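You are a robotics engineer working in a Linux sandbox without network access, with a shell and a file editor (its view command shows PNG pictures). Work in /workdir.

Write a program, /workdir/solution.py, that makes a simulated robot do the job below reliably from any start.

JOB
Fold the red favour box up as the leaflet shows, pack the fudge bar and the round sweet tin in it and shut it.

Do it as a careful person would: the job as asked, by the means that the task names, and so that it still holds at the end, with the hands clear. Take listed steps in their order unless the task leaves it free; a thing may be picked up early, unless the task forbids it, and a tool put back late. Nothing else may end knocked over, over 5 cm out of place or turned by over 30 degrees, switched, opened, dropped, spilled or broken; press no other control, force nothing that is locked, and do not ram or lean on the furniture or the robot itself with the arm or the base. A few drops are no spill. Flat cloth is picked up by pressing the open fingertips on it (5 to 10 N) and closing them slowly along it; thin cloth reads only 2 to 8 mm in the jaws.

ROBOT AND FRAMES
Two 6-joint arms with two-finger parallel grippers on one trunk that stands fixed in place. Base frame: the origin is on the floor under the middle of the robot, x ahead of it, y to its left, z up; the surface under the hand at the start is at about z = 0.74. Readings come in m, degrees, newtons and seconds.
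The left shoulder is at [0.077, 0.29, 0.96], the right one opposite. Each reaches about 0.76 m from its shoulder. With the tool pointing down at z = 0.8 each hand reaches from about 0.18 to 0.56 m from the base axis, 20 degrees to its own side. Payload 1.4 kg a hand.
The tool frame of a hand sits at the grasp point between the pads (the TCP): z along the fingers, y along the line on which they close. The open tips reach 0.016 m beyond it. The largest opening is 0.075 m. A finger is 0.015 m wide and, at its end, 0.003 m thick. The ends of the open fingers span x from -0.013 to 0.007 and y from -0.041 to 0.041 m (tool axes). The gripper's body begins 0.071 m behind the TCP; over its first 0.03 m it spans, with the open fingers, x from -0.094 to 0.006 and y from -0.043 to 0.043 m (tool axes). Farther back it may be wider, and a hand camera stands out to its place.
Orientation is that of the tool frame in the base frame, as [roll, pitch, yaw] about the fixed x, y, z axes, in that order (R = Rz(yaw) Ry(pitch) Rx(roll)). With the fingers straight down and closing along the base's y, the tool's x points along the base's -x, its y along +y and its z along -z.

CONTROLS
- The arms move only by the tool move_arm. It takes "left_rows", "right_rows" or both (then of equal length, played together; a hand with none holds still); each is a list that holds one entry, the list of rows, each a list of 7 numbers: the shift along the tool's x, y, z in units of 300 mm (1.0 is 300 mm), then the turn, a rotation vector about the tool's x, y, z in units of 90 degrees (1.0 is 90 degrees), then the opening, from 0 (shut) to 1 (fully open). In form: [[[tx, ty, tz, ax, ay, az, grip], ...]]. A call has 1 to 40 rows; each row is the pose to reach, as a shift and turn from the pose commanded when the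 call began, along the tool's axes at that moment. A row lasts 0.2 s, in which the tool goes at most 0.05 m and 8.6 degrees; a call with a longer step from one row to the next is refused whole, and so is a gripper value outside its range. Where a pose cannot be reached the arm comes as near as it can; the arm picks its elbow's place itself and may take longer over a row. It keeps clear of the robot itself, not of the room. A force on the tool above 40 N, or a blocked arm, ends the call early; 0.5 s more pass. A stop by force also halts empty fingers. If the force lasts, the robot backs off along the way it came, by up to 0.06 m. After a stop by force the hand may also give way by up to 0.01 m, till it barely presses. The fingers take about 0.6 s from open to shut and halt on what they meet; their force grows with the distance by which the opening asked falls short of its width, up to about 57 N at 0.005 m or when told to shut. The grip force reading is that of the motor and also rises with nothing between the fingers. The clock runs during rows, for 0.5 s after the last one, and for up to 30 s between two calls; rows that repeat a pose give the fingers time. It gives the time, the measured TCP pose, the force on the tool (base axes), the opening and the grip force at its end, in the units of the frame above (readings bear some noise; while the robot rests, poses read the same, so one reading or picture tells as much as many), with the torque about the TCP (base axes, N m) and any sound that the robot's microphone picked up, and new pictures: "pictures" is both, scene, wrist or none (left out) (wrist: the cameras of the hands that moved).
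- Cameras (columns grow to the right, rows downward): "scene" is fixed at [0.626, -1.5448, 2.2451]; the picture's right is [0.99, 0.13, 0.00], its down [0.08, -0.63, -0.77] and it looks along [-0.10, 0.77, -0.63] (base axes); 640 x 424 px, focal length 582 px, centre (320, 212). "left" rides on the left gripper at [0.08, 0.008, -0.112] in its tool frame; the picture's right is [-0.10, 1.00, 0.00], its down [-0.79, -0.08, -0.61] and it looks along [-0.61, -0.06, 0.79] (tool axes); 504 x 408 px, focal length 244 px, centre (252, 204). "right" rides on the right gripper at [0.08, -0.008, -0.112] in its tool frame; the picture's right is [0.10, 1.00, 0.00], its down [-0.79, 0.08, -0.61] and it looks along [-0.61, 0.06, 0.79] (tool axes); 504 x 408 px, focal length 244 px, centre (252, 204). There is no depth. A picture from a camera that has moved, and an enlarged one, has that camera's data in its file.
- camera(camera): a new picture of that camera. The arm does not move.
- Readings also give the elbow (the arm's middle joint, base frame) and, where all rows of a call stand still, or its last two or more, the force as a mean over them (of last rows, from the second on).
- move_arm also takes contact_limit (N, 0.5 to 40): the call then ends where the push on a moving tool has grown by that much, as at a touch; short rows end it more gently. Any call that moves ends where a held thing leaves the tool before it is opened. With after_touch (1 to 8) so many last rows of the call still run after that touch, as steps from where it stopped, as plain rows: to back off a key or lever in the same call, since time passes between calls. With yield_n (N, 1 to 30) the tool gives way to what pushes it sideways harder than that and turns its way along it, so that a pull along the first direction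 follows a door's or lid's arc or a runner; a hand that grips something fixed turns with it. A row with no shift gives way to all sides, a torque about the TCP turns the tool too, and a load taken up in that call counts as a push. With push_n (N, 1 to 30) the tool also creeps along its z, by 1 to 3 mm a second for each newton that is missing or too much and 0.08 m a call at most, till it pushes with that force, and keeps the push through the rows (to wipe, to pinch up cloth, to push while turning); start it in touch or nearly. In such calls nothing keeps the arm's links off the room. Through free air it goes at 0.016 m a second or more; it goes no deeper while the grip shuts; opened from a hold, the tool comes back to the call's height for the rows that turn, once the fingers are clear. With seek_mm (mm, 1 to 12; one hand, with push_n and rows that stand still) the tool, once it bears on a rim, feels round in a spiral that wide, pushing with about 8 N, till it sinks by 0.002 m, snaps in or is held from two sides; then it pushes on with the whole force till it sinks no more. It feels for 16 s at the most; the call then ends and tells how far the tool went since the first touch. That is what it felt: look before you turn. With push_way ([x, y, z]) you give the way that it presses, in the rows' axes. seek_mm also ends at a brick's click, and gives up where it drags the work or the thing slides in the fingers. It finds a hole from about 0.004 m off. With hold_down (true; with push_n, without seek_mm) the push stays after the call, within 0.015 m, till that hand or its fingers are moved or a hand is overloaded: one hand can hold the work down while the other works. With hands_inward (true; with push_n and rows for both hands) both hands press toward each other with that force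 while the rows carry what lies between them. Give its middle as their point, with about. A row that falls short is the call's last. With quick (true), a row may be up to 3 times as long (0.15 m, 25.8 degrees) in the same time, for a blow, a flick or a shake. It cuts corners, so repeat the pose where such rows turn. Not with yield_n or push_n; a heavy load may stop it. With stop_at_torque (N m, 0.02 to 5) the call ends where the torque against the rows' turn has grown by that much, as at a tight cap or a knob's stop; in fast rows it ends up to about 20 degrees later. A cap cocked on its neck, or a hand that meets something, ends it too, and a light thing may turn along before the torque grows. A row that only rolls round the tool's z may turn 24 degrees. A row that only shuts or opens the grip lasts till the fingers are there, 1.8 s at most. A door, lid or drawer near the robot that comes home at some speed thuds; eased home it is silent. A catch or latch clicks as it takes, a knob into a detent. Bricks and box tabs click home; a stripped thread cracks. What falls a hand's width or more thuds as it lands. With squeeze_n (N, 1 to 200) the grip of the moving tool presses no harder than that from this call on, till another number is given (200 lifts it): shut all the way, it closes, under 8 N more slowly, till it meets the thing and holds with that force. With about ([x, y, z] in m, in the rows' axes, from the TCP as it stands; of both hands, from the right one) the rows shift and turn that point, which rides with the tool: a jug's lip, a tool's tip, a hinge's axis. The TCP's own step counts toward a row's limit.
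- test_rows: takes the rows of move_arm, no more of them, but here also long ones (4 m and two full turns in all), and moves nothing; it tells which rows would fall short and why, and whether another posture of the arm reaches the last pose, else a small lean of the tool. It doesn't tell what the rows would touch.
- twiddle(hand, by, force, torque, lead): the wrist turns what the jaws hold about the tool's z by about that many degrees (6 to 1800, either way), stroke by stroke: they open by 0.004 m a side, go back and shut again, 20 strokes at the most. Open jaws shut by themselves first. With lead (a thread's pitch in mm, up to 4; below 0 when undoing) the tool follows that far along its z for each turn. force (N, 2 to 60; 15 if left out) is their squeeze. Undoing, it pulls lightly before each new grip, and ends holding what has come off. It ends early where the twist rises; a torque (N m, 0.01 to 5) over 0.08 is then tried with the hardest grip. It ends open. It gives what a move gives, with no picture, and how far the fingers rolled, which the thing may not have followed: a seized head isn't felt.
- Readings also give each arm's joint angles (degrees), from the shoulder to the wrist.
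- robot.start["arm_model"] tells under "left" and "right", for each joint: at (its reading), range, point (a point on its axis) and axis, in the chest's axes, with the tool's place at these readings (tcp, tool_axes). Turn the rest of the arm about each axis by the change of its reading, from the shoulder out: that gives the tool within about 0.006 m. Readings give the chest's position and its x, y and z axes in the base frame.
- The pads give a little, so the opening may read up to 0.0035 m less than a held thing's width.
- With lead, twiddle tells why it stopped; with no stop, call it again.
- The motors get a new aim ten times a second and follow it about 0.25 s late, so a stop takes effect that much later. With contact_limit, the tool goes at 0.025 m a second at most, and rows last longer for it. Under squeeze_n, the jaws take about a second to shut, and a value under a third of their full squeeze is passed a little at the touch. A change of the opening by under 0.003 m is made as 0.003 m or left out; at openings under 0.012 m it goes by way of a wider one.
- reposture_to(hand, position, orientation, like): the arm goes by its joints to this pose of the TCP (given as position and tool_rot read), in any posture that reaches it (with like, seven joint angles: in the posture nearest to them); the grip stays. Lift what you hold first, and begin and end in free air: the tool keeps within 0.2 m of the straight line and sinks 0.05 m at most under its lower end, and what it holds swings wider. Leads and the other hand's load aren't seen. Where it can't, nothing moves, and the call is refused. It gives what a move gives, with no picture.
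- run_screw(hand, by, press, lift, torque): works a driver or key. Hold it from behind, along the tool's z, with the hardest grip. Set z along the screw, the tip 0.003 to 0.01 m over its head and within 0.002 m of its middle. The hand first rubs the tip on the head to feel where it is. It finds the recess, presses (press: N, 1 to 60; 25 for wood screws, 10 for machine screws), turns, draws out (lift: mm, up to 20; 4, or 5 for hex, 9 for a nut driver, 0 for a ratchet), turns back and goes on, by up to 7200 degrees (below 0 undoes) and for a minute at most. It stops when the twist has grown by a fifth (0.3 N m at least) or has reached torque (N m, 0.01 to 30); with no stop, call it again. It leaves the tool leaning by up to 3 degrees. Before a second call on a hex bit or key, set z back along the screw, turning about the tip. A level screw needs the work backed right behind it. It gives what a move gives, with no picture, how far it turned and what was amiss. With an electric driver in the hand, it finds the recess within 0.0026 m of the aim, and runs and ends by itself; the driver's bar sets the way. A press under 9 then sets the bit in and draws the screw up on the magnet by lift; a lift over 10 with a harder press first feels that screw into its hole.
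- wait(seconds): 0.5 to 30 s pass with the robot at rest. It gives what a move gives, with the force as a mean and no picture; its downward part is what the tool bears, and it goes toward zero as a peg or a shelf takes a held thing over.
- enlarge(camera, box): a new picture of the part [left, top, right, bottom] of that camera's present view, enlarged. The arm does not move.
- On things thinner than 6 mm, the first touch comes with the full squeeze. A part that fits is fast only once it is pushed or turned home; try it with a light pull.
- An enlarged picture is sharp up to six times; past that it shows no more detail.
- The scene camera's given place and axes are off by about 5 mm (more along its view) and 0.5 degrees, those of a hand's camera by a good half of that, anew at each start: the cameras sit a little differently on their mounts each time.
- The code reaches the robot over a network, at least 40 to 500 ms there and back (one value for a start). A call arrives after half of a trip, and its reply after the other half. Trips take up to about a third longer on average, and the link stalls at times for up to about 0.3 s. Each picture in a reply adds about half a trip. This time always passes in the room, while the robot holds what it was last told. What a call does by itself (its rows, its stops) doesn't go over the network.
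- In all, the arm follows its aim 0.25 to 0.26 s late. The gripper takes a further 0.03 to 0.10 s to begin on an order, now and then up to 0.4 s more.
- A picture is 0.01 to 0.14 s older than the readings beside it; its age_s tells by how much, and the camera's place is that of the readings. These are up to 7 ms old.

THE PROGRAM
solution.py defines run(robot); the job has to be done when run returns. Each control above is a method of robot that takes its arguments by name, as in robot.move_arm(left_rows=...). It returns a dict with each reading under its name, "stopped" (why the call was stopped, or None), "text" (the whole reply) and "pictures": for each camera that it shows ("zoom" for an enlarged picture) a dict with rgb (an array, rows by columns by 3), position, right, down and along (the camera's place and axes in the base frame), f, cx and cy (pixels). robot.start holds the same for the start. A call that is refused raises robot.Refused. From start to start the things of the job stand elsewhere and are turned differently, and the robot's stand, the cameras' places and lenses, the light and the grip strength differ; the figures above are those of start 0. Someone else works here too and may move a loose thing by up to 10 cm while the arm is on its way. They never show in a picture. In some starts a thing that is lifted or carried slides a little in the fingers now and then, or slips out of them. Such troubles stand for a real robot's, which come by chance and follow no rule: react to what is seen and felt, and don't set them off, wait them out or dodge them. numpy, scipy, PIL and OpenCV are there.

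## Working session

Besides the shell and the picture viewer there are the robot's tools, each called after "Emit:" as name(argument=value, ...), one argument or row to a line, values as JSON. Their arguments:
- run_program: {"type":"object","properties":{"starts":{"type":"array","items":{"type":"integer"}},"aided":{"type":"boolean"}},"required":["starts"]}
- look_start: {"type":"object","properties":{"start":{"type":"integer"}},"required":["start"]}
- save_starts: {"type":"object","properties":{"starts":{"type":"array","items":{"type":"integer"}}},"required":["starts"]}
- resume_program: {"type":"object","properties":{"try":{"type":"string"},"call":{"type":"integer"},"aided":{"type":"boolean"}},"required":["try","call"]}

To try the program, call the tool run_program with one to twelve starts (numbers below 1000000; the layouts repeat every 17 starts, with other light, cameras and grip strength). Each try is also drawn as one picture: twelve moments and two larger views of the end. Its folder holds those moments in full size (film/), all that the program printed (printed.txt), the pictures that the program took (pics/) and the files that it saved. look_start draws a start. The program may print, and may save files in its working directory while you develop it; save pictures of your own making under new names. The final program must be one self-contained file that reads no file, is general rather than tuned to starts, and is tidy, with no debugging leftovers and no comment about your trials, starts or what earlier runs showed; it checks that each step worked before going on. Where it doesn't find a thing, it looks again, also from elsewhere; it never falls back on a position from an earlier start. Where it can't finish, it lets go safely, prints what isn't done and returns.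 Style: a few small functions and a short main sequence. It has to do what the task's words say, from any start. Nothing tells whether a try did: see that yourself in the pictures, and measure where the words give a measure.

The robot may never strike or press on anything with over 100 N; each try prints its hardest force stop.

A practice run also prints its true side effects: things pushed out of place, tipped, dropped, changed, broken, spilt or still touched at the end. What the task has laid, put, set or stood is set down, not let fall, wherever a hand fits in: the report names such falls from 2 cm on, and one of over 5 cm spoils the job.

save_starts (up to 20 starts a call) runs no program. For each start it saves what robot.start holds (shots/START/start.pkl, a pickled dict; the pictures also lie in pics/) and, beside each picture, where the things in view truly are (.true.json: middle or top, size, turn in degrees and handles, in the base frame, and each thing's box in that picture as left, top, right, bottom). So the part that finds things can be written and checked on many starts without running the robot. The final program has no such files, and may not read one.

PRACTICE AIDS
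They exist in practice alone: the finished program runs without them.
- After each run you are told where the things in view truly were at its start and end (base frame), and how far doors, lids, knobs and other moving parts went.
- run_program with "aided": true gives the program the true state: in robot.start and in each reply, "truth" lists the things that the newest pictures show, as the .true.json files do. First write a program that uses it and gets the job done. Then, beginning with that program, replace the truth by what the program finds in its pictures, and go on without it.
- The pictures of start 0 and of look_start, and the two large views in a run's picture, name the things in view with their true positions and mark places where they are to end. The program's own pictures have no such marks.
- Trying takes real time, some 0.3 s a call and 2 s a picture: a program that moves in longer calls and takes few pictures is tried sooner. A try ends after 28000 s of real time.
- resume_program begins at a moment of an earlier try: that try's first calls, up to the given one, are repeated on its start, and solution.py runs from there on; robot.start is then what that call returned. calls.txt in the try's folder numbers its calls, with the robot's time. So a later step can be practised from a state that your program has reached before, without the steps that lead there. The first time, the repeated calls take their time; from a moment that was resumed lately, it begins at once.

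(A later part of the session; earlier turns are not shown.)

```bash
cd /workdir/dev; cat > /tmp/a.py <<'E'
import pickle,glob,numpy as np
R=pickle.load(open('rooms.pkl','rb'));print(sorted(R),{k:np.shape(v) for k,v in R[12].items()})
for f in sorted(glob.glob('../runs/*/mark_sur.pkl')):
    r=pickle.load(open(f,'rb')).get('room',{});print(f.split('/')[2],np.shape(r.get('lean')),end='; ')
E
python3 /tmp/a.py
```

```text
[0, 2, 3, 5, 7, 8, 10, 11, 12, 13, 15, 16] {'things': (), 'to_edge': (340, 340), 'to_tall': (340, 340), 'lean': (340, 340, 3)}
051_start0 (); 051_start10 (); 051_start11 (); 051_start12 (); 051_start13 (); 051_start15 (); 051_start16 (); 051_start2 (); 051_start3 (); 051_start5 (); 051_start7 (); 051_start8 (); 053_start0 (); 053_start12 (); 053_start5 (); 056_start0 (340, 340); 056_start12 (340, 340); 057_start0 (340, 340); 057_start12 (340, 340); 057_start5 (340, 340); 058_start0 (340, 340); 058_start12 (340, 340); 058_start14 (340, 340); 059_start14 (340, 340, 3); 059_start3 (340, 340, 3); 059_start8 (340, 340, 3); 061_start14 (340, 340, 3); 061_start3 (340, 340, 3); 
```

```bash
cd /workdir/dev
python3 go.py real 1 sur-front set="RETRY=1"
```

```text
(no output)
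```

Emit:
run_program(
  starts=[1,4,6,9],
  aided=true,
)

```text
start 1: the program ran to its end; ended at 159 s after 119 calls; force stops 0; side effects: none; picture: runs/062_start1/film.png
truly, at the start (base frame, m): red favour box middle [0.318, 0.222, 0.741], turned -29.0 degrees; fudge bar middle [0.715, -0.003, 0.758], turned 43.0 degrees; red favour box inside top [0.32, 0.226, 0.743], turned -29.0 degrees; round sweet tin middle [0.649, 0.078, 0.759], turned 39.0 degrees; red favour box back wall middle [0.367, 0.309, 0.741], turned to -0.0 degrees (shut 90.0, open 0.0); red favour box front wall middle [0.27, 0.136, 0.741], turned to 0.0 degrees (shut 90.0, open 0.0); red favour box left outer wall middle [0.195, 0.292, 0.741], turned to 0.0 degrees (shut 90.0, open 0.0); red favour box left back ear middle [0.249, 0.374, 0.741], turned to 0.0 degrees (shut 90.0, open 0.0); red favour box left wall top middle [0.164, 0.309, 0.741], turned to 0.0 degrees (shut 90.0, open 0.0); red favour box right outer wall middle [0.441, 0.153, 0.741], turned to 0.0 degrees (shut 90.0, open 0.0); red favour box left front ear middle [0.153, 0.203, 0.741], turned to -0.0 degrees (shut 90.0, open 0.0); red favour box right back ear middle [0.484, 0.242, 0.741], turned to 0.0 degrees (shut 90.0, open 0.0); red favour box lid middle [0.415, 0.394, 0.741], turned to -0.0 degrees (shut 90.0, open 0.0); red favour box right front ear middle [0.388, 0.071, 0.741], turned to -0.0 degrees (shut 90.0, open 0.0); red favour box left inner wall middle [0.133, 0.326, 0.741], turned to 0.0 degrees (shut 90.0, open 0.0); red favour box right wall top middle [0.472, 0.136, 0.741], turned to 0.0 degrees (shut 90.0, open 0.0)
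truly, at the end (base frame, m): red favour box middle [0.352, 0.241, 0.742], turned -82.0 degrees; fudge bar middle [0.715, -0.003, 0.758], turned 43.0 degrees; red favour box inside top [0.355, 0.241, 0.743], turned -82.0 degrees; round sweet tin middle [0.649, 0.078, 0.759], turned 39.0 degrees; red favour box front wall middle [0.278, 0.23, 0.773], turned to 76.7 degrees (shut 90.0, open 0.0); red favour box right front ear middle [0.296, 0.097, 0.772], turned to -1.1 degrees (shut 90.0, open 0.0); red favour box right outer wall middle [0.371, 0.101, 0.742], turned to 0.4 degrees (shut 90.0, open 0.0); red favour box right wall top middle [0.376, 0.065, 0.742], turned to 0.0 degrees (shut 90.0, open 0.0); red favour box right inner wall middle [0.381, 0.03, 0.742], turned to 0.0 degrees (shut 90.0, open 0.0); red favour box left front ear middle [0.26, 0.364, 0.772], turned to -1.1 degrees (shut 90.0, open 0.0); red favour box back wall middle [0.45, 0.254, 0.742], turned to 0.0 degrees (shut 90.0, open 0.0); red favour box right back ear middle [0.467, 0.12, 0.742], turned to 0.6 degrees (shut 90.0, open 0.0); red favour box left outer wall middle [0.332, 0.38, 0.742], turned to -0.0 degrees (shut 90.0, open 0.0); red favour box left wall top middle [0.327, 0.416, 0.742], turned to 0.1 degrees (shut 90.0, open 0.0); red favour box left back ear middle [0.43, 0.387, 0.742], turned to 0.0 degrees (shut 90.0, open 0.0); red favour box lid middle [0.546, 0.267, 0.742], turned to 0.0 degrees (shut 90.0, open 0.0)
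truly, parts that move: red favour box back wall turns from 90 (shut) to 0 (open) degrees: -0 at the start, -0 to 0.4 on the way, 0 at the end; red favour box front wall turns from 90 (shut) to 0 (open) degrees: 0 at the start, 0 to 137.1 on the way, 76.7 at the end; red favour box left outer wall turns from 90 (shut) to 0 (open) degrees: 0 at the start, -0.1 to 0.2 on the way, -0 at the end; red favour box left back ear turns from 90 (shut) to 0 (open) degrees: 0 at the start, 0 to 0 on the way, 0 at the end; red favour box left wall top turns from 90 (shut) to 0 (open) degrees: 0 at the start, 0 to 0.1 on the way, 0.1 at the end; red favour box right outer wall turns from 90 (shut) to 0 (open) degrees: 0 at the start, 0 to 0.5 on the way, 0.4 at the end; red favour box left front ear turns from 90 (shut) to 0 (open) degrees: -0 at the start, -3.5 to -0 on the way, -1.1 at the end; red favour box right back ear turns from 90 (shut) to 0 (open) degrees: 0 at the start, 0 to 0.7 on the way, 0.6 at the end

start 4: the program ran to its end; ended at 140 s after 111 calls; force stops 0; side effects: none; picture: runs/062_start4/film.png
truly, at the start (base frame, m): red favour box middle [0.262, 0.148, 0.741], turned -34.0 degrees; fudge bar middle [0.612, -0.092, 0.758], turned -109.0 degrees; red favour box inside top [0.265, 0.151, 0.743], turned -34.0 degrees; round sweet tin middle [0.708, -0.133, 0.759], turned -113.0 degrees; red favour box back wall middle [0.318, 0.23, 0.741], turned to -0.0 degrees (shut 90.0, open 0.0); red favour box front wall middle [0.207, 0.066, 0.741], turned to 0.0 degrees (shut 90.0, open 0.0); red favour box right outer wall middle [0.379, 0.068, 0.741], turned to 0.0 degrees (shut 90.0, open 0.0); red favour box right back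 ear middle [0.429, 0.153, 0.741], turned to 0.0 degrees (shut 90.0, open 0.0); red favour box left outer wall middle [0.146, 0.227, 0.741], turned to 0.0 degrees (shut 90.0, open 0.0); red favour box left back ear middle [0.206, 0.305, 0.741], turned to 0.0 degrees (shut 90.0, open 0.0); red favour box lid middle [0.373, 0.31, 0.741], turned to -0.0 degrees (shut 90.0, open 0.0); red favour box right wall top middle [0.409, 0.048, 0.741], turned to 0.0 degrees (shut 90.0, open 0.0); red favour box right front ear middle [0.319, -0.009, 0.741], turned to -0.0 degrees (shut 90.0, open 0.0); red favour box left wall top middle [0.116, 0.247, 0.741], turned to 0.0 degrees (shut 90.0, open 0.0); red favour box left front ear middle [0.096, 0.143, 0.741], turned to -0.0 degrees (shut 90.0, open 0.0); red favour box right lid wing middle [0.474, 0.243, 0.741], turned to 0.0 degrees (shut 90.0, open 0.0)
truly, at the end (base frame, m): red favour box middle [0.354, 0.17, 0.741], turned -85.0 degrees; fudge bar middle [0.612, -0.092, 0.758], turned -109.0 degrees; red favour box inside top [0.358, 0.17, 0.743], turned -85.0 degrees; round sweet tin middle [0.708, -0.133, 0.759], turned -113.0 degrees; red favour box front wall middle [0.28, 0.164, 0.773], turned to 75.4 degrees (shut 90.0, open 0.0); red favour box right front ear middle [0.29, 0.029, 0.772], turned to -1.3 degrees (shut 90.0, open 0.0); red favour box right outer wall middle [0.366, 0.029, 0.742], turned to 0.2 degrees (shut 90.0, open 0.0); red favour box right wall top middle [0.369, -0.006, 0.742], turned to 0.0 degrees (shut 90.0, open 0.0); red favour box left front ear middle [0.268, 0.298, 0.772], turned to -1.3 degrees (shut 90.0, open 0.0); red favour box right inner wall middle [0.371, -0.042, 0.742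], turned to 0.0 degrees (shut 90.0, open 0.0); red favour box back wall middle [0.453, 0.178, 0.741], turned to 0.0 degrees (shut 90.0, open 0.0); red favour box right back ear middle [0.463, 0.043, 0.742], turned to 0.3 degrees (shut 90.0, open 0.0); red favour box left outer wall middle [0.343, 0.31, 0.742], turned to 0.2 degrees (shut 90.0, open 0.0); red favour box left wall top middle [0.34, 0.346, 0.742], turned to -0.0 degrees (shut 90.0, open 0.0); red favour box left back ear middle [0.441, 0.312, 0.742], turned to 0.1 degrees (shut 90.0, open 0.0); red favour box left inner wall middle [0.337, 0.381, 0.742], turned to 0.0 degrees (shut 90.0, open 0.0)
truly, parts that move: red favour box back wall turns from 90 (shut) to 0 (open) degrees: -0 at the start, -0 to 0.2 on the way, 0 at the end; red favour box front wall turns from 90 (shut) to 0 (open) degrees: 0 at the start, 0 to 135.9 on the way, 75.4 at the end; red favour box right outer wall turns from 90 (shut) to 0 (open) degrees: 0 at the start, 0 to 0.6 on the way, 0.2 at the end; red favour box right back ear turns from 90 (shut) to 0 (open) degrees: 0 at the start, 0 to 0.3 on the way, 0.3 at the end; red favour box left outer wall turns from 90 (shut) to 0 (open) degrees: 0 at the start, 0 to 0.2 on the way, 0.2 at the end; red favour box left back ear turns from 90 (shut) to 0 (open) degrees: 0 at the start, 0 to 0.1 on the way, 0.1 at the end; red favour box lid turns from 90 (shut) to 0 (open) degrees: -0 at the start, -0.1 to -0 on the way, 0 at the end; red favour box right wall top turns from 90 (shut) to 0 (open) degrees: 0 at the start, 0 to 0 on the way, 0 at the end

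start 6: the program ran to its end; ended at 134 s after 103 calls; force stops 0; side effects: none; picture: runs/062_start6/film.png
truly, at the start (base frame, m): red favour box middle [0.387, 0.187, 0.741], turned -58.0 degrees; fudge bar middle [0.384, -0.223, 0.758], turned -86.0 degrees; red favour box inside top [0.39, 0.189, 0.743], turned -58.0 degrees; round sweet tin middle [0.489, -0.223, 0.759], turned -90.0 degrees; shredded paper tuft middle [0.328, -0.666, 0.983], turned -60.0 degrees; left small pail handle middle [0.347, -0.708, 0.929], turned to -0.0 degrees (shut 0.0, open 266.0); shredded paper tuft middle [0.249, -0.711, 0.983], turned -60.0 degrees; floral foam block middle [0.312, -0.728, 0.912], turned -60.0 degrees; small tin pail middle [0.312, -0.728, 0.925], turned -60.0 degrees; shredded paper tuft middle [0.374, -0.745, 0.983], turned -60.0 degrees; shredded paper tuft middle [0.295, -0.79, 0.983], turned -60.0 degrees; red favour box front wall middle [0.304, 0.134, 0.741], turned to 0.0 degrees (shut 90.0, open 0.0); red favour box left front ear middle [0.232, 0.249, 0.741], turned to -0.0 degrees (shut 90.0, open 0.0); red favour box left outer wall middle [0.311, 0.306, 0.741], turned to 0.0 degrees (shut 90.0, open 0.0); red favour box left wall top middle [0.292, 0.336, 0.741], turned to 0.0 degrees (shut 90.0, open 0.0); red favour box right front ear middle [0.377, 0.021, 0.741], turned to -0.0 degrees (shut 90.0, open 0.0)
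truly, at the end (base frame, m): red favour box middle [0.362, 0.167, 0.742], turned -86.0 degrees; fudge bar middle [0.384, -0.223, 0.758], turned -86.0 degrees; red favour box inside top [0.366, 0.168, 0.743], turned -86.0 degrees; round sweet tin middle [0.489, -0.223, 0.759], turned -90.0 degrees; red favour box front wall middle [0.287, 0.162, 0.773], turned to 75.5 degrees (shut 90.0, open 0.0); red favour box right front ear middle [0.297, 0.027, 0.772], turned to -1.3 degrees (shut 90.0, open 0.0); red favour box right outer wall middle [0.372, 0.027, 0.742], turned to 0.5 degrees (shut 90.0, open 0.0); red favour box right wall top middle [0.375, -0.009, 0.742], turned to 0.0 degrees (shut 90.0, open 0.0); red favour box left front ear middle [0.277, 0.296, 0.772], turned to -1.3 degrees (shut 90.0, open 0.0); red favour box right inner wall middle [0.378, -0.044, 0.742], turned to 0.0 degrees (shut 90.0, open 0.0); red favour box back wall middle [0.461, 0.175, 0.742], turned to -0.1 degrees (shut 90.0, open 0.0); red favour box right back ear middle [0.469, 0.04, 0.742], turned to 1.3 degrees (shut 90.0, open 0.0); red favour box left outer wall middle [0.351, 0.308, 0.742], turned to 0.1 degrees (shut 90.0, open 0.0); red favour box left wall top middle [0.349, 0.344, 0.742], turned to -0.0 degrees (shut 90.0, open 0.0); red favour box left back ear middle [0.449, 0.309, 0.742], turned to -0.0 degrees (shut 90.0, open 0.0); sweets parts board middle [0.434, -0.223, 0.744], turned -90.0 degrees
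truly, parts that move: left small pail handle turns from 0 (shut) to 266 (open) degrees: -0 at the start, -0 to -0 on the way, -0 at the end; red favour box front wall turns from 90 (shut) to 0 (open) degrees: 0 at the start, 0 to 135.5 on the way, 75.5 at the end; red favour box left front ear turns from 90 (shut) to 0 (open) degrees: -0 at the start, -1.5 to -0 on the way, -1.3 at the end; red favour box left outer wall turns from 90 (shut) to 0 (open) degrees: 0 at the start, 0 to 0.1 on the way, 0.1 at the end; red favour box left wall top turns from 90 (shut) to 0 (open) degrees: 0 at the start, 0 to 0 on the way, -0 at the end; red favour box right front ear turns from 90 (shut) to 0 (open) degrees: -0 at the start, -1.5 to -0 on the way, -1.3 at the end; red favour box left inner wall turns from 90 (shut) to 0 (open) degrees: 0 at the start, 0 to 0 on the way, 0 at the end; red favour box left back ear turns from 90 (shut) to 0 (open) degrees: 0 at the start, 0 to 0 on the way, -0 at the end

start 9: the program ran to its end; ended at 169 s after 118 calls; force stops 0; side effects: none; picture: runs/062_start9/film.png
truly, at the start (base frame, m): red favour box middle [0.395, 0.23, 0.741], turned -80.0 degrees; fudge bar middle [0.452, -0.164, 0.758], turned -131.0 degrees; red favour box inside top [0.399, 0.23, 0.743], turned -80.0 degrees; round sweet tin middle [0.526, -0.239, 0.759], turned -135.0 degrees; shredded paper tuft middle [0.378, -0.616, 0.983], turned -60.0 degrees; shredded paper tuft middle [0.299, -0.661, 0.983], turned -60.0 degrees; left small pail handle middle [0.397, -0.658, 0.929], turned to -0.0 degrees (shut 0.0, open 266.0); small tin pail middle [0.362, -0.678, 0.925], turned -60.0 degrees; red favour box front wall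 middle [0.298, 0.213, 0.741], turned to 0.0 degrees (shut 90.0, open 0.0); red favour box right front ear middle [0.322, 0.08, 0.741], turned to -0.0 degrees (shut 90.0, open 0.0); red favour box right outer wall middle [0.419, 0.091, 0.741], turned to 0.0 degrees (shut 90.0, open 0.0); red favour box left front ear middle [0.276, 0.346, 0.741], turned to -0.0 degrees (shut 90.0, open 0.0); red favour box right wall top middle [0.425, 0.055, 0.741], turned to 0.0 degrees (shut 90.0, open 0.0); red favour box left outer wall middle [0.372, 0.369, 0.741], turned to 0.0 degrees (shut 90.0, open 0.0); red favour box right inner wall middle [0.431, 0.02, 0.741], turned to 0.0 degrees (shut 90.0, open 0.0); red favour box back wall middle [0.493, 0.246, 0.741], turned to -0.0 degrees (shut 90.0, open 0.0)
truly, at the end (base frame, m): red favour box middle [0.368, 0.198, 0.741], turned -88.0 degrees; fudge bar middle [0.452, -0.164, 0.758], turned -131.0 degrees; red favour box inside top [0.372, 0.198, 0.743], turned -88.0 degrees; round sweet tin middle [0.526, -0.239, 0.759], turned -135.0 degrees; red favour box front wall middle [0.294, 0.195, 0.773], turned to 76.4 degrees (shut 90.0, open 0.0); red favour box right front ear middle [0.298, 0.061, 0.772], turned to -1.3 degrees (shut 90.0, open 0.0); red favour box right outer wall middle [0.373, 0.057, 0.742], turned to 0.5 degrees (shut 90.0, open 0.0); red favour box right wall top middle [0.374, 0.021, 0.742], turned to 0.0 degrees (shut 90.0, open 0.0); red favour box left front ear middle [0.29, 0.33, 0.772], turned to -1.3 degrees (shut 90.0, open 0.0); red favour box right inner wall middle [0.375, -0.014, 0.742], turned to -0.0 degrees (shut 90.0, open 0.0); red favour box back wall middle [0.467, 0.201, 0.741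], turned to 0.0 degrees (shut 90.0, open 0.0); red favour box right back ear middle [0.47, 0.066, 0.742], turned to 0.9 degrees (shut 90.0, open 0.0); red favour box left outer wall middle [0.364, 0.339, 0.742], turned to 0.0 degrees (shut 90.0, open 0.0); red favour box left wall top middle [0.363, 0.375, 0.742], turned to -0.0 degrees (shut 90.0, open 0.0); red favour box left back ear middle [0.462, 0.336, 0.742], turned to 0.0 degrees (shut 90.0, open 0.0); red favour box left inner wall middle [0.361, 0.41, 0.742], turned to -0.0 degrees (shut 90.0, open 0.0)
truly, parts that move: left small pail handle turns from 0 (shut) to 266 (open) degrees: -0 at the start, -0 to -0 on the way, -0 at the end; red favour box front wall turns from 90 (shut) to 0 (open) degrees: 0 at the start, 0 to 135.8 on the way, 76.4 at the end; red favour box right front ear turns from 90 (shut) to 0 (open) degrees: -0 at the start, -1.9 to -0 on the way, -1.3 at the end; red favour box right outer wall turns from 90 (shut) to 0 (open) degrees: 0 at the start, 0 to 0.9 on the way, 0.5 at the end; red favour box left front ear turns from 90 (shut) to 0 (open) degrees: -0 at the start, -1.9 to -0 on the way, -1.3 at the end; red favour box right wall top turns from 90 (shut) to 0 (open) degrees: 0 at the start, 0 to 0 on the way, 0 at the end; red favour box left outer wall turns from 90 (shut) to 0 (open) degrees: 0 at the start, 0 to 0.1 on the way, 0 at the end; red favour box right inner wall turns from 90 (shut) to 0 (open) degrees: 0 at the start, 0 to 0 on the way, -0 at the end
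```

```bash
cd /workdir/dev; X='.+' W=120 ./logs 062; grep -h sight ../runs/062*/log.txt; cat > /tmp/a.py <<'E'
import pickle,glob,numpy as np
R=pickle.load(open('rooms.pkl','rb'))
for f in sorted(glob.glob('../runs/06*/mark_sur.pkl')): R[int(f.split('/')[2].split('start')[1])]=pickle.load(open(f,'rb'))['room']
pickle.dump(R,open('rooms.pkl','wb'))
E
python3 /tmp/a.py; ./py kin.py 12,14 all 2>&1 | tail -30 | cut -c1-400
```

```text
== 062_start1
MARK sur 45 t=62 [318 222 -29]
MARK front 119 t=159 [352 241 -82] fw:77
== 062_start4
MARK sur 45 t=56 [262 148 -34]
! 110 look overfold_front 0.91  d -6 -1 -1
MARK front 111 t=140 [354 170 -85] fw:75
== 062_start6
MARK sur 45 t=58 [387 187 -58]
!LIMIT left [99.7 46.6 40.5 -3.1 50.8 51. ]
MARK front 103 t=134 [362 167 -86] fw:76
== 062_start9
! 45 sight fudge 0.75 MISSED
MARK sur 47 t=66 [395 230 -80]
!LIMIT left [104.   46.8  41.1  -4.3  56.   42.6]
MARK front 118 t=168 [368 198 -88] fw:76
+ 43 sight sweet 1.73 d 0 2 0
+ 45 sight fudge 1.26 d 5 5 1 -1
+ 43 sight sweet 2.00 d 3 4 0
+ 45 sight fudge 1.25 d 1 5 1 3
+ 43 sight sweet 2.00 d -1 1 0
+ 45 sight fudge 1.17 d -1 1 1 2
+ 43 sight sweet 1.53 d -102 50 0
! 45 sight fudge 0.75 MISSED
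+ 47 sight fudge 0.99 d 64 -95 1 -7
12 front (37 20 -86) ratchet_front.l turn 55
12 back (37 20 -86) fold_back_wall.l hard 3 L6; fold_back_wall.l oth -0 rlw/L6
12 sr (37 20 -86) roll_flap.r card 1 riw/L6(-1 8 -35)
12 wl (37 15 -79) twist_llw.l card -4 tf/L6(-85 -10 -60)
12 wr (39 18 -87) twist_rlw.r card -4 tf/L6(-85 10 -60)
12 fudge (40 13 -50) plan_grip.r cost 737 3c; pick_up.r hard 4 L6; set_down.r cost 749 1c; set_down.r hard 4 L6
12 tin (40 13 -50) plan_grip.r cost 724 3c; pick_up.r hard 3 L6; set_down.r cost 752 1c; set_down.r hard 3 L6
12 shut (40 13 -50) shut_lid.r oth 3 l/L6
14 back (36 18 -87) fold_back_wall.l card -7 llw/L6(-42 7 -32); fold_back_wall.l oth -0 rlw/L6; fold_back_wall.l turn 51
14 wl (37 15 -79) twist_llw.l card -4 tf/L6(-85 -10 -60)
14 wr (39 18 -87) twist_rlw.r card -4 tf/L6(-85 10 -60)
14 fudge (38 13 -48) plan_grip.r cost 747 3c; pick_up.r hard 4 L6; set_down.r cost 749 1c; set_down.r hard 4 L6
14 tin (38 13 -48) plan_grip.r cost 724 3c; pick_up.r hard 3 L6; set_down.r cost 752 1c; set_down.r hard 3 L6
14 shut (38 13 -48) shut_lid.r oth -3 l/L6
 39s
```

```bash
cd /workdir/dev; cat > /tmp/k1.py <<'E'
from kin import *
import kin
def back(rig,arm,n=9,spots=((80,-25),(96,-25),(80,-5),(96,-5))):
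    def fork(angle, give=12, x=62):
        tuck = rig.panels({"back wall": angle, "lid": give})["tuck flap"]
        return one_finger(apply(tuck, mm(x*arm.side, 290, 0)), tuck[:3, 2], JAWS, give / 7 * tuck[:3, 2],
                          rig.panels({"back wall": angle + 7, "lid": give}), 35)
    pin(arm.other, [(-arm.side*x,y) for x,y in spots], *(rig.panels({"back wall": angle, "lid": 12}) for angle in (70,90,105,120,135)))
    start, rest = 25, 64
    steps = [fork(start - 7, 0, 120), fork(start - 7, 0), *map(fork, np.linspace(start + 12, 128, n)),
             fork(112,6),fork(96, 2),fork(76,0), fork(rest - 8, 0), fork(rest - 8, 0, 125)]
    arm.move(*approach(arm, *steps))
def job(a):
    h,p=a;rig=rig_at(0,0,p,fw=77,bw=25)
    try: back(rig,getattr(rig,h));e=''
    except Failed as x: e='FAIL '+str(x)[4:9]
    return f'{h[0]} {p} {report()} {e}'.replace('back.','')
import multiprocessing as mp
with mp.Pool(2) as P: print('\n'.join(P.map(job,[(h,(x,y,w)) for h in FOOT for x in (.355,) for y in (0,.1,.2) for w in (-90,-75)])))
E
./py /tmp/k1.py
```

```text
l (0.355, 0, -90) pin.r hard 7 L6; l hard 5 L6; l oth -0 rlw/L6 
l (0.355, 0, -75) l hard 2 L6; l oth -1 rlw/L6; l turn 55 
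l (0.355, 0.1, -90) pin.r hard 7 L6; l hard 5 L6; l oth -0 rlw/L6 
l (0.355, 0.1, -75) l hard 2 L6; l card 2 llw/L6(-42 7 -32); l oth -1 rlw/L6; l turn 70 
l (0.355, 0.2, -90) pin.r hard 7 L6; l hard 5 L6; l oth -0 rlw/L6 
l (0.355, 0.2, -75) l hard 2 L6; l card -10 llw/L6(-55 10 -47); l oth -1 rlw/L6; l turn 56 
r (0.355, 0, -90) pin.l hard 7 L6; r hard 5 L6; r oth -0 llw/L6 
r (0.355, 0, -75) pin.l cost 681 5c; r oth -17 llw/L6 
r (0.355, 0.1, -90) pin.l hard 7 L6; r oth -0 llw/L6 
r (0.355, 0.1, -75) pin.l cost 681 5c; r card -1 l/L6(-1 -8 -35); r oth -17 llw/L6 
r (0.355, 0.2, -90) r oth 0 lbe/L6 
r (0.355, 0.2, -75) pin.l cost 681 5c; r cost 655 1c; r card -9 rlw/L6(-8 -29 -86); r oth -17 llw/L6 
```

```bash
cd /workdir/dev; cat > /tmp/k1.py <<'E'
from kin import *
def back(rig,arm,tol,n=8,spots=((80,-25),(96,-25),(80,-5),(96,-5))):
    def fork(angle, give=9, x=62):
        panels = rig.panels({"back wall": angle, "lid": give});tuck=panels["tuck flap"]
        return one_finger(apply(tuck, mm(x*arm.side, 290, -2)), tuck[:3, 2], JAWS, give / 5 * tuck[:3, 2],panels, tol)._replace(touching=True)
    pin(arm.other, [(-arm.side*x,y) for x,y in spots], *(rig.panels({"back wall": angle, "lid": 9}) for angle in (90,105,120,135)))
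    start, rest = 25, 64
    steps = [fork(start - 7, 0, 120), fork(start - 7, 0), *map(fork, np.linspace(start + 12, 128, n)),
             fork(112,6),fork(96, 2),fork(76,0), fork(rest - 8, 0), fork(rest - 8, 0, 125)]
    arm.move(*approach(arm, *steps))
def job(a):
    h,p,tol=a;rig=rig_at(0,0,p,fw=77,bw=25)
    try: back(rig,getattr(rig,h),tol);e=''
    except Failed as x: e='FAIL '+str(x)[4:9]
    return f'{h[0]} {tol} {p} {report()} {e}'.replace('back.','').replace('pin.r hard 7 L6','').replace('pin.l hard 7 L6','')
import multiprocessing as mp
if __name__=='__main__':
  with mp.Pool(2) as P: print('\n'.join(P.map(job,[(h,(x,y,w),t) for t in (0,35) for h in FOOT for x in (.355,) for y in (0,.1,.2) for w in (-90,-80)])))
E
./py /tmp/k1.py
```

```text
l 0 (0.355, 0, -90)  FAIL left 
l 0 (0.355, 0, -80) l cost 5264 9h; l hard -17 L6; l card 1 tf/L6(-85 10 -60); l oth 6 rbe/L6 
l 0 (0.355, 0.1, -90)  FAIL left 
l 0 (0.355, 0.1, -80)  FAIL left 
l 0 (0.355, 0.2, -90)  FAIL left 
l 0 (0.355, 0.2, -80)  FAIL left 
r 0 (0.355, 0, -90)  FAIL right
r 0 (0.355, 0, -80) pin.l cost 671 4c FAIL right
r 0 (0.355, 0.1, -90) ; r cost 2184 9h; r hard -14 L6 
r 0 (0.355, 0.1, -80) pin.l cost 671 4c; r cost 680 1c; r hard 3 L6; r card -8 rlw/L6(-8 -29 -86); r oth -12 llw/L6 
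r 0 (0.355, 0.2, -90) r cost 1139 9h; r hard -12 L6; r card -2 rlw/L6(-8 -29 -86); r oth 0 lbe/L6 
r 0 (0.355, 0.2, -80) r cost 717 1c; r hard 3 L6; r card -11 rlw/L6(-8 -29 -86); r oth -8 llw/L6 
l 35 (0.355, 0, -90)  
l 35 (0.355, 0, -80) l hard 6 L6; l oth 6 rbe/L6 
l 35 (0.355, 0.1, -90) ; l card 2 l/L6(-1 8 -35) 
l 35 (0.355, 0.1, -80) l card 0 llw/L6(85 4 -120); l oth 6 rbe/L6 
l 35 (0.355, 0.2, -90) ; l card -3 tf/L6(-18 6 -28) 
l 35 (0.355, 0.2, -80) l card -4 llw/L6(-42 7 -32); l oth 6 rbe/L6; l turn 75 
r 35 (0.355, 0, -90)  
r 35 (0.355, 0, -80) pin.l cost 671 4c; r oth -12 llw/L6 
r 35 (0.355, 0.1, -90)  
r 35 (0.355, 0.1, -80) pin.l cost 671 4c; r oth -12 llw/L6 
r 35 (0.355, 0.2, -90) r card -11 rlw/L6(-4 -10 -60); r oth 0 lbe/L6 
r 35 (0.355, 0.2, -80) r card -10 l/L6(-3 -10 -45); r oth -8 llw/L6 
```

```bash
cd /workdir/dev; cat > /tmp/e.py <<'E'
from ed import *
fn('c','''
def distance_to_panel(name, poses, points):
    """How far these points are from a panel at one pose, or at any of several."""
    points = apply(inv(poses).reshape(-1, 4, 4), points)
    return np.hypot(beside(name, points).clip(0), points[..., 2]).min(0) - CARD / 2
''')
sub('f','{"lid": 28}','{"lid": (0, 14, 28)}')
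fn('f','''
def pin(arm, spots, panels):
    """Press the card down at one of these spots (mm), keeping clear of these poses of the panels."""
    poses = np.concatenate([tips_at(apply(arm.rig.box, mm(*spot, 1.4))) for spot in spots])
    down, = arm.begin(Step(pose(0.035 * Z) @ poses), Step(poses, 0, -10 * Z, panels=panels, holding=True))
    arm.move(Step(down.pose), Step(down.pose, 0, -24 * Z))
''')
sub('g','swung(0), swung(76))','swung(np.array([0, 76])))')
sub('g','''    def fork(angle, give=12, x=-62):
        tuck = rig.panels({"back wall": angle, "lid": give})["tuck flap"]
        return one_finger(apply(tuck, mm(x, 290, 0)), tuck[:3, 2], JAWS, give / 7 * tuck[:3, 2],
                          rig.panels({"back wall": angle + 7, "lid": give}), 35)
''','''    def fork(angle, give=9, off=0, x=-62):
        panels = rig.panels({"back wall": angle, "lid": give})
        place, ahead = apply(panels["tuck flap"], mm(x, 290, -2 - off)), panels["tuck flap"][:3, 2]
        return one_finger(place, ahead, JAWS, give / 5 * ahead, panels, 35)._replace(touching=not off)
''')
sub('g','''*(rig.panels({"back wall": angle, "lid": 12}) for angle in (102, 128)))''','''rig.panels({"back wall": range(90, 140, 15), "lid": 9}))''')
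sub('g','''    start, rest = rig.angle("back wall"), 64
    steps = [fork(start - 7, 0, -120), fork(start - 7, 0), *map(fork, np.linspace(start + 12, 128, 6)),
             fork(96, 2), fork(rest - 8, 0), fork(rest - 8, 0, -125)]
    steps = approach(rig.left, *steps)
    rig.expect({"back wall": rest})
    rig.left.move(*steps[:-3])
    rig.call("wait", seconds=2)
    rig.left.move(*steps[-3:])
''','''    start, rest = rig.angle("back wall"), 67
    steps = approach(rig.left, fork(start, 0, 27, -120), fork(start, 0, 27), *map(fork, np.linspace(start + 12, 130, 8)),
                     fork(114, 6), fork(98, 2), fork(80, 0), fork(rest, 0, 35), fork(rest, 0, 35, -125))
    rig.expect({"back wall": rest})
    rig.left.move(*steps[:-5])
    rig.call("wait", seconds=2)
    rig.left.move(*steps[-5:])
''')
sub('kin.py',"P={n:blend(P0[n]@pose(c),T@pose(c),u)","P={n:blend(P0[n].reshape(-1,4,4)[0]@pose(c),T.reshape(-1,4,4)[0]@pose(c),u)")
sub('kin.py',"note((who,'hard'),h.min()-.008","note((who,'hard'),h.min()-.002")
sub('kin.py',"hard=8,card=3,oth=6","hard=2,card=0,oth=3")
sub('kin.py',"g.min()-.003,t)","g.min(),t)")
sub('kin.py',"g.min()-.006,f","g.min()-.003,f")
E
./py /tmp/e.py; cat > /tmp/k2.py <<'E'
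from kin import *
F=dict(fw=90,bw=90,rfe=90,rbe=90,row=90,rwt=90,riw=90,lfe=90,lbe=90,low=90,lwt=90,liw=90,llw=85,rlw=85,tf=51)
for p in((.39,.1,-45),(.39,.18,-87)):
  rig=rig_at(0,0,p,**F);R=rig.right
  rig.room.things={'fudge bar':pose((.5,-.2,.768)),'sweet tin':pose((.5,-.3,.768))}
  for name in GOODS:
    _,width,height=SIZES[name]
    grips = tips_at((0.005 - height) * Z, closing_along(Y)[closing_along(Y)[:, 2, 2] < -cos(45)][::2])
    for sx in(1,-1):
      P=np.array([a@g for a in rig.box@pose((.036*sx,.002,.0014+height))@spin(Z,(90,270) if name==GOODS[0] else range(0,360,30)) for g in grips]);q,c=R.strain(Step(P,width+.012));i=c.sum(0).argmin()
      g=card_gap(R,q[i],width+.012,rig.panels());a,b=np.unravel_index(g.argmin(),g.shape);print(p,name,sx,att(rig,P[i]),c[:,i],g.min()*1000,list(PANELS)[a],BALL_CENTRE[b]*1000)
E
./py /tmp/k2.py
```

```text
(0.39, 0.1, -45) fudge bar 1 0 -7 7|0 -7 -7 [0.  3.8 0. ] 5.632759232835497 floor [ 3.5 -1.   9. ]
(0.39, 0.1, -45) fudge bar -1 0 -7 7|0 -7 -7 [0.  3.8 0. ] 5.632759232832388 floor [ 3.5 -1.   9. ]
(0.39, 0.1, -45) sweet tin 1 0 -7 7|0 -7 -7 [0.  3.8 0. ] 5.632759232835386 floor [ 3.5 -1.   9. ]
(0.39, 0.1, -45) sweet tin -1 0 -7 7|0 -7 -7 [0.  3.8 0. ] 5.632759232831944 floor [ 3.5 -1.   9. ]
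(0.39, 0.18, -87) fudge bar 1 0 -6 8|0 -8 -6 [0.  0.1 0. ] 6.477739144871967 floor [ 3.5 -1.   9. ]
(0.39, 0.18, -87) fudge bar -1 0 -7 7|0 -7 -7 [10000.     0.     0.] 5.5615003171703234 floor [ 3.5 -1.   9. ]
(0.39, 0.18, -87) sweet tin 1 0 -6 8|0 -8 -6 [0.  1.4 0. ] 6.477739144870523 floor [ 3.5 -1.   9. ]
(0.39, 0.18, -87) sweet tin -1 3 -5 8|4 -7 -6 [0.  7.8 0. ] 3.986497263609735 front wall [ -4.  10. -60.]
```

```bash
cd /workdir/dev; cat > /tmp/k2.py <<'E'
from kin import *
F=dict(fw=90,bw=90,rfe=90,rbe=90,row=90,rwt=90,riw=90,lfe=90,lbe=90,low=90,lwt=90,liw=90,llw=85,rlw=85,tf=51)
for n in(12,14):
  rig=rig_at(n,0,None,**F);R=rig.right;rig.expect_box(on_table(.39,.13,-48))
  for name in GOODS:
    _,width,height=SIZES[name]
    grips = tips_at((0.005 - height) * Z, closing_along(Y)[closing_along(Y)[:, 2, 2] < -cos(45)][::2])
    picks = rig.room.things[name] @ spin(Z, range(0, 180, 180 if name == "fudge bar" else 30))
    picks, puts, grips = map(np.array, zip(*product(picks, places_in_box(rig, name), grips)))
    S=R.plan(*lowering(picks @ grips, 0.055, JAWS), *lowering(puts @ grips, 0.085, width + 0.012))
    q,c=R.strain(S[3]);g=card_gap(R,q[0],width+.012,rig.panels());a,b=np.unravel_index(g.argmin(),g.shape);print(name,att(rig,S[3].pose),c[:,0],g.min()*1000,list(PANELS)[a],BALL_CENTRE[b]*1000,apply(inv(rig.box)@S[3].pose,TIP*Z)*1000)
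E
./py /tmp/k2.py
```

```text
fudge bar 0 -7 7|0 -7 -7 [0. 6. 0.] 5.275546181977002 front wall [ -8. -29. -86.] [-36.    2.    6.4]
sweet tin 0 -7 7|0 -7 -7 [0. 6. 0.] 5.275546181977002 front wall [ -8. -29. -86.] [-36.    2.    6.4]
fudge bar 0 -7 7|0 -7 -7 [0. 6. 0.] 5.275546181977002 front wall [ -8. -29. -86.] [-36.    2.    6.4]
sweet tin 0 -7 7|0 -7 -7 [0. 6. 0.] 5.275546181977002 front wall [ -8. -29. -86.] [-36.    2.    6.4]
```

```bash
cd /workdir/dev; cat > /tmp/e.py <<'E'
from ed import *
sub('kin.py',"    rig.bent.clear();return []","    for c,v in rig.known.items(): rig.tracker.state[slot(c)]=v\n    rig.bent.clear();return []")
sub('kin.py',"if v<0: o.append","if v<(-.005 if who[:5]=='twist' and 'tf/' in t else -.01 if k=='turn' else 0): o.append")
E
./py /tmp/e.py; ./py kin.py all all 1 2>&1 | tail -70 | cut -c1-250
```

```text
0 front (36 14 -86) scoop_front.l hard -7 L6; bend_front.l lim -0
0 back (36 14 -86) fold_back_wall.l cost 81 0h
0 shut (38 13 -48) shut_lid.r oth 3 l/L6
1 fudge (41 13 -49)  FAILED the right hand cannot reach its work
2 fudge (40 13 -49)  FAILED the right hand cannot reach its work
3 front (34 2 -84) scoop_front.l hard -3 L6; bend_front.l lim -16; bend_front.l turn 65
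3 back (34 2 -84) fold_back_wall.l card -7 llw/L6(-42 7 -32); fold_back_wall.l oth 0 rbe/L6
3 sl (34 2 -84) raise_flap.l card -1 liw/L6(-1 8 -35); roll_flap.l card -9 llw/L6(-85 10 -60)
4 back (35 15 -87) pin.r cost 107 1h; fold_back_wall.l card -9 tf/L6(-85 -10 -60)
4 tin (40 13 -49)  FAILED the right hand cannot reach its work
5 ears (34 20 -96) sweep_rfe.r cost 83 2h; sweep_rfe.r turn 76
5 sr (34 20 -96) roll_flap.r card -8 fw/L6(-49 -8 -39)
5 shut (39 13 -50) shut_lid.r oth 3 l/L6
7 front (35 21 -84) scoop_front.l hard -6 L6
7 back (35 21 -84) fold_back_wall.l card -3 tf/L6(-85 -10 -60); fold_back_wall.l oth 0 rbe/L6
7 shut (39 12 -49) shut_lid.r oth -3 l/L6
8 back (34 21 -93) fold_back_wall.l oth -2 rfe/L6
8 ears (34 21 -93) sweep_rfe.r turn 75
8 sr (34 21 -93) roll_flap.r card -3 rlw/L6(-85 -10 -60)
9 shut (37 13 -49) shut_lid.r oth -3 bw/L6; brace.l cost 267 3h
10 front (34 17 -85) scoop_front.l hard -10 L6
10 back (34 17 -85) pin.r cost 134 0h; fold_back_wall.l cost 693 0c; fold_back_wall.l card -8 llw/L6(-4 10 -60); fold_back_wall.l oth 1 rlw/L6
10 sl (34 17 -85) roll_flap.l cost 113 8h
10 shut (37 13 -49) shut_lid.r oth -3 bw/L6; brace.l cost 267 3h
11 front (37 20 -89) bend_front.l lim -3
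11 shut (39 13 -49) shut_lid.r oth -3 l/L6
13 fudge (40 13 -50) plan_grip.r cost 1110 1c
15 back (35 19 -86) fold_back_wall.l card -8 tf/L6(-85 -10 -60)
16 front (36 20 -86) bend_front.l lim -0
16 shut (42 13 -49) shut_lid.r card -3 fw/L6(-55 -10 -47)
 380s
```

```bash
cd /workdir/dev; cat > /tmp/k3.py <<'E'
from base import *
for n in range(17):
    t=util.truth(n);o=f'{n:2d}'
    for nm in('fudge bar','round sweet tin'):
        x=t[nm];o+=f" | {x['centre'][0]:.2f} {x['centre'][1]:5.2f}"
        for h in('right','left'):
            d=np.subtract(x['centre'],FOOT[h])[:2];o+=f" {h[0]}{norm(d):.2f}"+f"/{(x['yaw']-bearing(d[1],d[0])+90)%180-90:3.0f}"*(nm[0]=='f')
    print(o)
E
./py /tmp/k3.py
```

```text
 0 | 0.55 -0.09 r0.53/ 63 l0.63/-56 | 0.66 -0.10 r0.63 l0.72
 1 | 0.71 -0.00 r0.72/ 19 l0.72/ 68 | 0.65  0.08 r0.70 l0.63
 2 | 0.63  0.03 r0.66/-73 l0.63/-18 | 0.56 -0.04 r0.56 l0.60
 3 | 0.33 -0.54 r0.36/-11 l0.88/ 19 | 0.41 -0.48 r0.40 l0.86
 4 | 0.61 -0.09 r0.59/ 50 l0.68/-74 | 0.71 -0.13 r0.67 l0.78
 5 | 0.46 -0.06 r0.46/-25 l0.54/ 48 | 0.46 -0.17 r0.42 l0.62
 6 | 0.38 -0.22 r0.33/ 81 l0.62/-28 | 0.49 -0.22 r0.44 l0.68
 7 | 0.63 -0.10 r0.60/ 19 l0.70/ 73 | 0.57 -0.01 r0.59 l0.60
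 8 | 0.49 -0.02 r0.51/ 32 l0.54/-78 | 0.58 -0.07 r0.57 l0.64
 9 | 0.45 -0.16 r0.41/ 30 l0.61/-81 | 0.53 -0.24 r0.47 l0.71
10 | 0.59 -0.05 r0.59/  3 l0.63/ 62 | 0.64 -0.14 r0.60 l0.73
11 | 0.44 -0.19 r0.39/-64 l0.62/  4 | 0.36 -0.26 r0.30 l0.63
12 | 0.49 -0.19 r0.45/-46 l0.65/ 16 | 0.43 -0.27 r0.37 l0.69
13 | 0.58 -0.05 r0.57/-51 l0.63/  8 | 0.63  0.04 r0.66 l0.63
14 | 0.65 -0.07 r0.63/  7 l0.69/ 61 | 0.69 -0.16 r0.65 l0.78
15 | 0.62 -0.01 r0.63/-11 l0.65/ 45 | 0.65 -0.12 r0.61 l0.72
16 | 0.50 -0.26 r0.44/-11 l0.71/ 47 | 0.52 -0.15 r0.48 l0.64
```

```bash
cd /workdir/dev; cat ld.py | cut -c1-260; ls ../runs/*/sight*.pkl | wc -l; sed -n '/^class View/,/^class Fit\|^class Tracker/p' src/b_vision.py | head -60
```

```text
from base import *
import zlib,json,copy
from PIL import Image
_P={}
def pics(d):
    if d not in _P:
        _P[d]={}
        for f in glob.glob(d+'/pics/*.png'):
            a=np.array(Image.open(f).convert('RGB'));_P[d][zlib.crc32(np.ascontiguousarray(a[::7,::7]).tobytes())]=f
    return _P[d]
def load(f,after=True):
    st=pickle.load(open(f,'rb'));P=pics(os.path.dirname(f));t=Tracker.__new__(Tracker);t.__dict__.update(st['tracker'])
    if after: t.state=st['after']
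    V=[View(c,dict(p,rgb=np.array(Image.open(P[p['rgb']]).convert('RGB'))),a) for c,p,a in st['views']]
    for v in V: t.hide_robot(v)
    return st,t,V
def looks(run): return sorted(glob.glob(f'/workdir/runs/{run}/look*.pkl'))
def grid(ims,cols,name='z',scale=1):
    h=max(i.shape[0] for i in ims);w=max(i.shape[1] for i in ims);o=np.zeros((h*-(-len(ims)//cols),w*cols,3),np.uint8)
    for k,i in enumerate(ims): o[k//cols*h:k//cols*h+i.shape[0],k%cols*w:k%cols*w+i.shape[1]]=np.nan_to_num(i)
    Image.fromarray(cv2.resize(o,None,fx=scale,fy=scale,interpolation=cv2.INTER_AREA)).save(f'/workdir/pics/{name}.png')
def replay(f,rig=None,**k):
    """run Rig.look on a saved look; with rig given, keep its tracker"""
    st,t,V=load(f,False);r=Rig.__new__(Rig);r.__dict__.update(dict(trusted={'left','right'}),**st['rig']);r.readings=st['readings'];r.tracker=rig.tracker if rig else t
    if rig: r.trusted=rig.trusted
    if k.pop('first',0): r.trusted=set()
    r.left,r.right=r.arms=Arm.__new__(Arm),Arm.__new__(Arm)
    for a,d in zip(r.arms,st['arms']): a.__dict__.update(d);a.rig=r
    for v in V: r.tracker.hide_robot(v)
    r.view=lambda c,s=0:[v for v in V if v.camera==c][0];r.st=st;r.V=V;r.good=r.look(**k);return r
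51
class View:
    """A picture, with the motor angles and jaw widths of both arms when it was taken."""

    def __init__(self, camera, picture, arms):
        self.camera, self.arms = camera, arms
        self.rgb, self.focal = picture["rgb"], picture["f"]
        self.centre = np.array([picture["cx"], picture["cy"]]) - 0.5
        self.red = redness(cv2.GaussianBlur(self.rgb, (0, 0), 0.7)) > 0.2
        soft = cv2.GaussianBlur(np.float32(self.red), (0, 0), 1.5)
        outward = bearing(*np.gradient(-soft))
        border = self.red & ~ndimage.binary_erosion(self.red, border_value=1) & (soft > 0.4)
        self.to_border = np.array([cv2.distanceTransform(np.uint8(~border | (cos(outward - way) < cos(25))), cv2.DIST_L2, 3)
                                   for way in range(0, 360, 20)])
        self.cover = np.full(self.red.shape, np.inf, np.float32)

    def project(self, points):
        return points[..., :2] / np.maximum(points[..., 2:], 0.005) * self.focal + self.centre

    def rays(self, pixels):
        return np.concatenate([(pixels - self.centre) / self.focal, np.ones_like(pixels[..., :1])], -1)

    def index(self, pixels):
        return tuple((pixels[..., 1 - i] + 0.5).clip(0, self.red.shape[i] - 1).astype(int) for i in (0, 1))

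    def shows(self, points):
        """Whether these points (camera frame) are in the picture and not behind the robot."""
        return (points[..., 2] > 0.04) & (points[..., 2] < self.cover[self.index(self.project(points))])

    def draw_robot(self, balls, radii):
        self.cover[:] = np.inf
        for i in np.argsort(-balls[:, 2]):
            if balls[i, 2] > radii[i] + 0.01:
                size = self.focal * radii[i] * norm(balls[i]) / balls[i, 2]**2
                cv2.circle(self.cover, self.project(balls[i]).astype(int).tolist(), int(min(size, 150)), balls[i, 2], -1)
        cv2.rectangle(self.cover, (0, 0), self.red.shape[::-1], 0, 8)

    def edges(self, points, along):
        """The pixels of these rim points and the way out of the rim at each."""
        pixels = self.project(points)
        return pixels, unit(self.project(points + 0.001 * along) - pixels) @ np.array([[0, 1], [-1, 0]])

    def due(self, poses):
        """The rim points that have to show as a border of red, and those of them that have red again beyond."""
        points, along, normal = box_rims(poses)
        pixels, out = self.edges(points, along)
        cut = ((self.project(points - normal * CARD) - pixels) * out).sum(-1)
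        beyond, red_beyond = cast_on_box(poses, self.rays(pixels + (5 + cut.clip(0))[..., None] * out))
        _, red_within = cast_on_box(poses, self.rays(pixels + (cut - 2)[..., None] * out))
        plain = (beyond > points[..., 2] - 0.008) & (red_within == RIM_PANEL) & self.shows(points)
        return plain & ((red_beyond == 0) | RIM_CUT & (cut > 1.2)), red_beyond > 0

    def support(self, points, along, tolerance):
        """How well the picture bears out each rim point, from 1 down to -1."""
        pixels, out = self.edges(points, along)
        reach = np.maximum(self.focal * tolerance / points[..., 2].clip(0.04), 2)
        way = np.round(bearing(out[..., 1], out[..., 0]) / 20).astype(int) % 18
        miss = self.to_border[(way, *self.index(pixels))].clip(max=1e4) / reach
        filled = self.red[self.index(pixels - reach[..., None] * out)]
        return self.shows(points) * ((1 - miss**2).clip(-0.5) - 0.5 * ~filled)
```

```bash
cd /workdir/dev; cat > gs.py <<'E'
"""collect goods sightings: (view, eye, truth) -> /tmp/gs.pkl"""
from ld import *
O=[]
for f in sorted(glob.glob('/workdir/runs/*/sight*.pkl')):
    try: st,t,V=load(f)
    except Exception as e: print(f,repr(e)[:40]);continue
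    v=V[-1];del v.to_border;T={n:pose(np.add(x['centre'],SIZES[n]*Z/2)+st['dev'].get('off',0),x['yaw']*Z) for n,tn in zip(GOODS,('fudge bar','round sweet tin')) for x in[st['T'].get(tn)] if x}
    O.append((f.split('/')[3].replace('_start','s')+':'+f[-7:-4],v.__dict__,t.camera(v,t.state),T,st.get('args'),st['room'],t.state))
pickle.dump(O,open('/tmp/gs.pkl','wb'));print(len(O))
E
./py gs.py; cat > /tmp/a.py <<'E'
from ld import *
O=pickle.load(open('/tmp/gs.pkl','rb'));print([o[0] for o in O[-22:]])
grid([o[1]['rgb'] for o in O if o[0] in('062s9:043','062s9:047','061s14:043','062s6:045')],2,scale=.85)
E
./py /tmp/a.py
```

```text
51
['058s14:047', '059s14:043', '059s14:045', '059s14:047', '059s3:043', '059s3:045', '059s8:043', '059s8:045', '061s14:043', '061s14:045', '061s14:047', '061s3:043', '061s3:045', '062s1:043', '062s1:045', '062s4:043', '062s4:045', '062s6:043', '062s6:045', '062s9:043', '062s9:045', '062s9:047']
```

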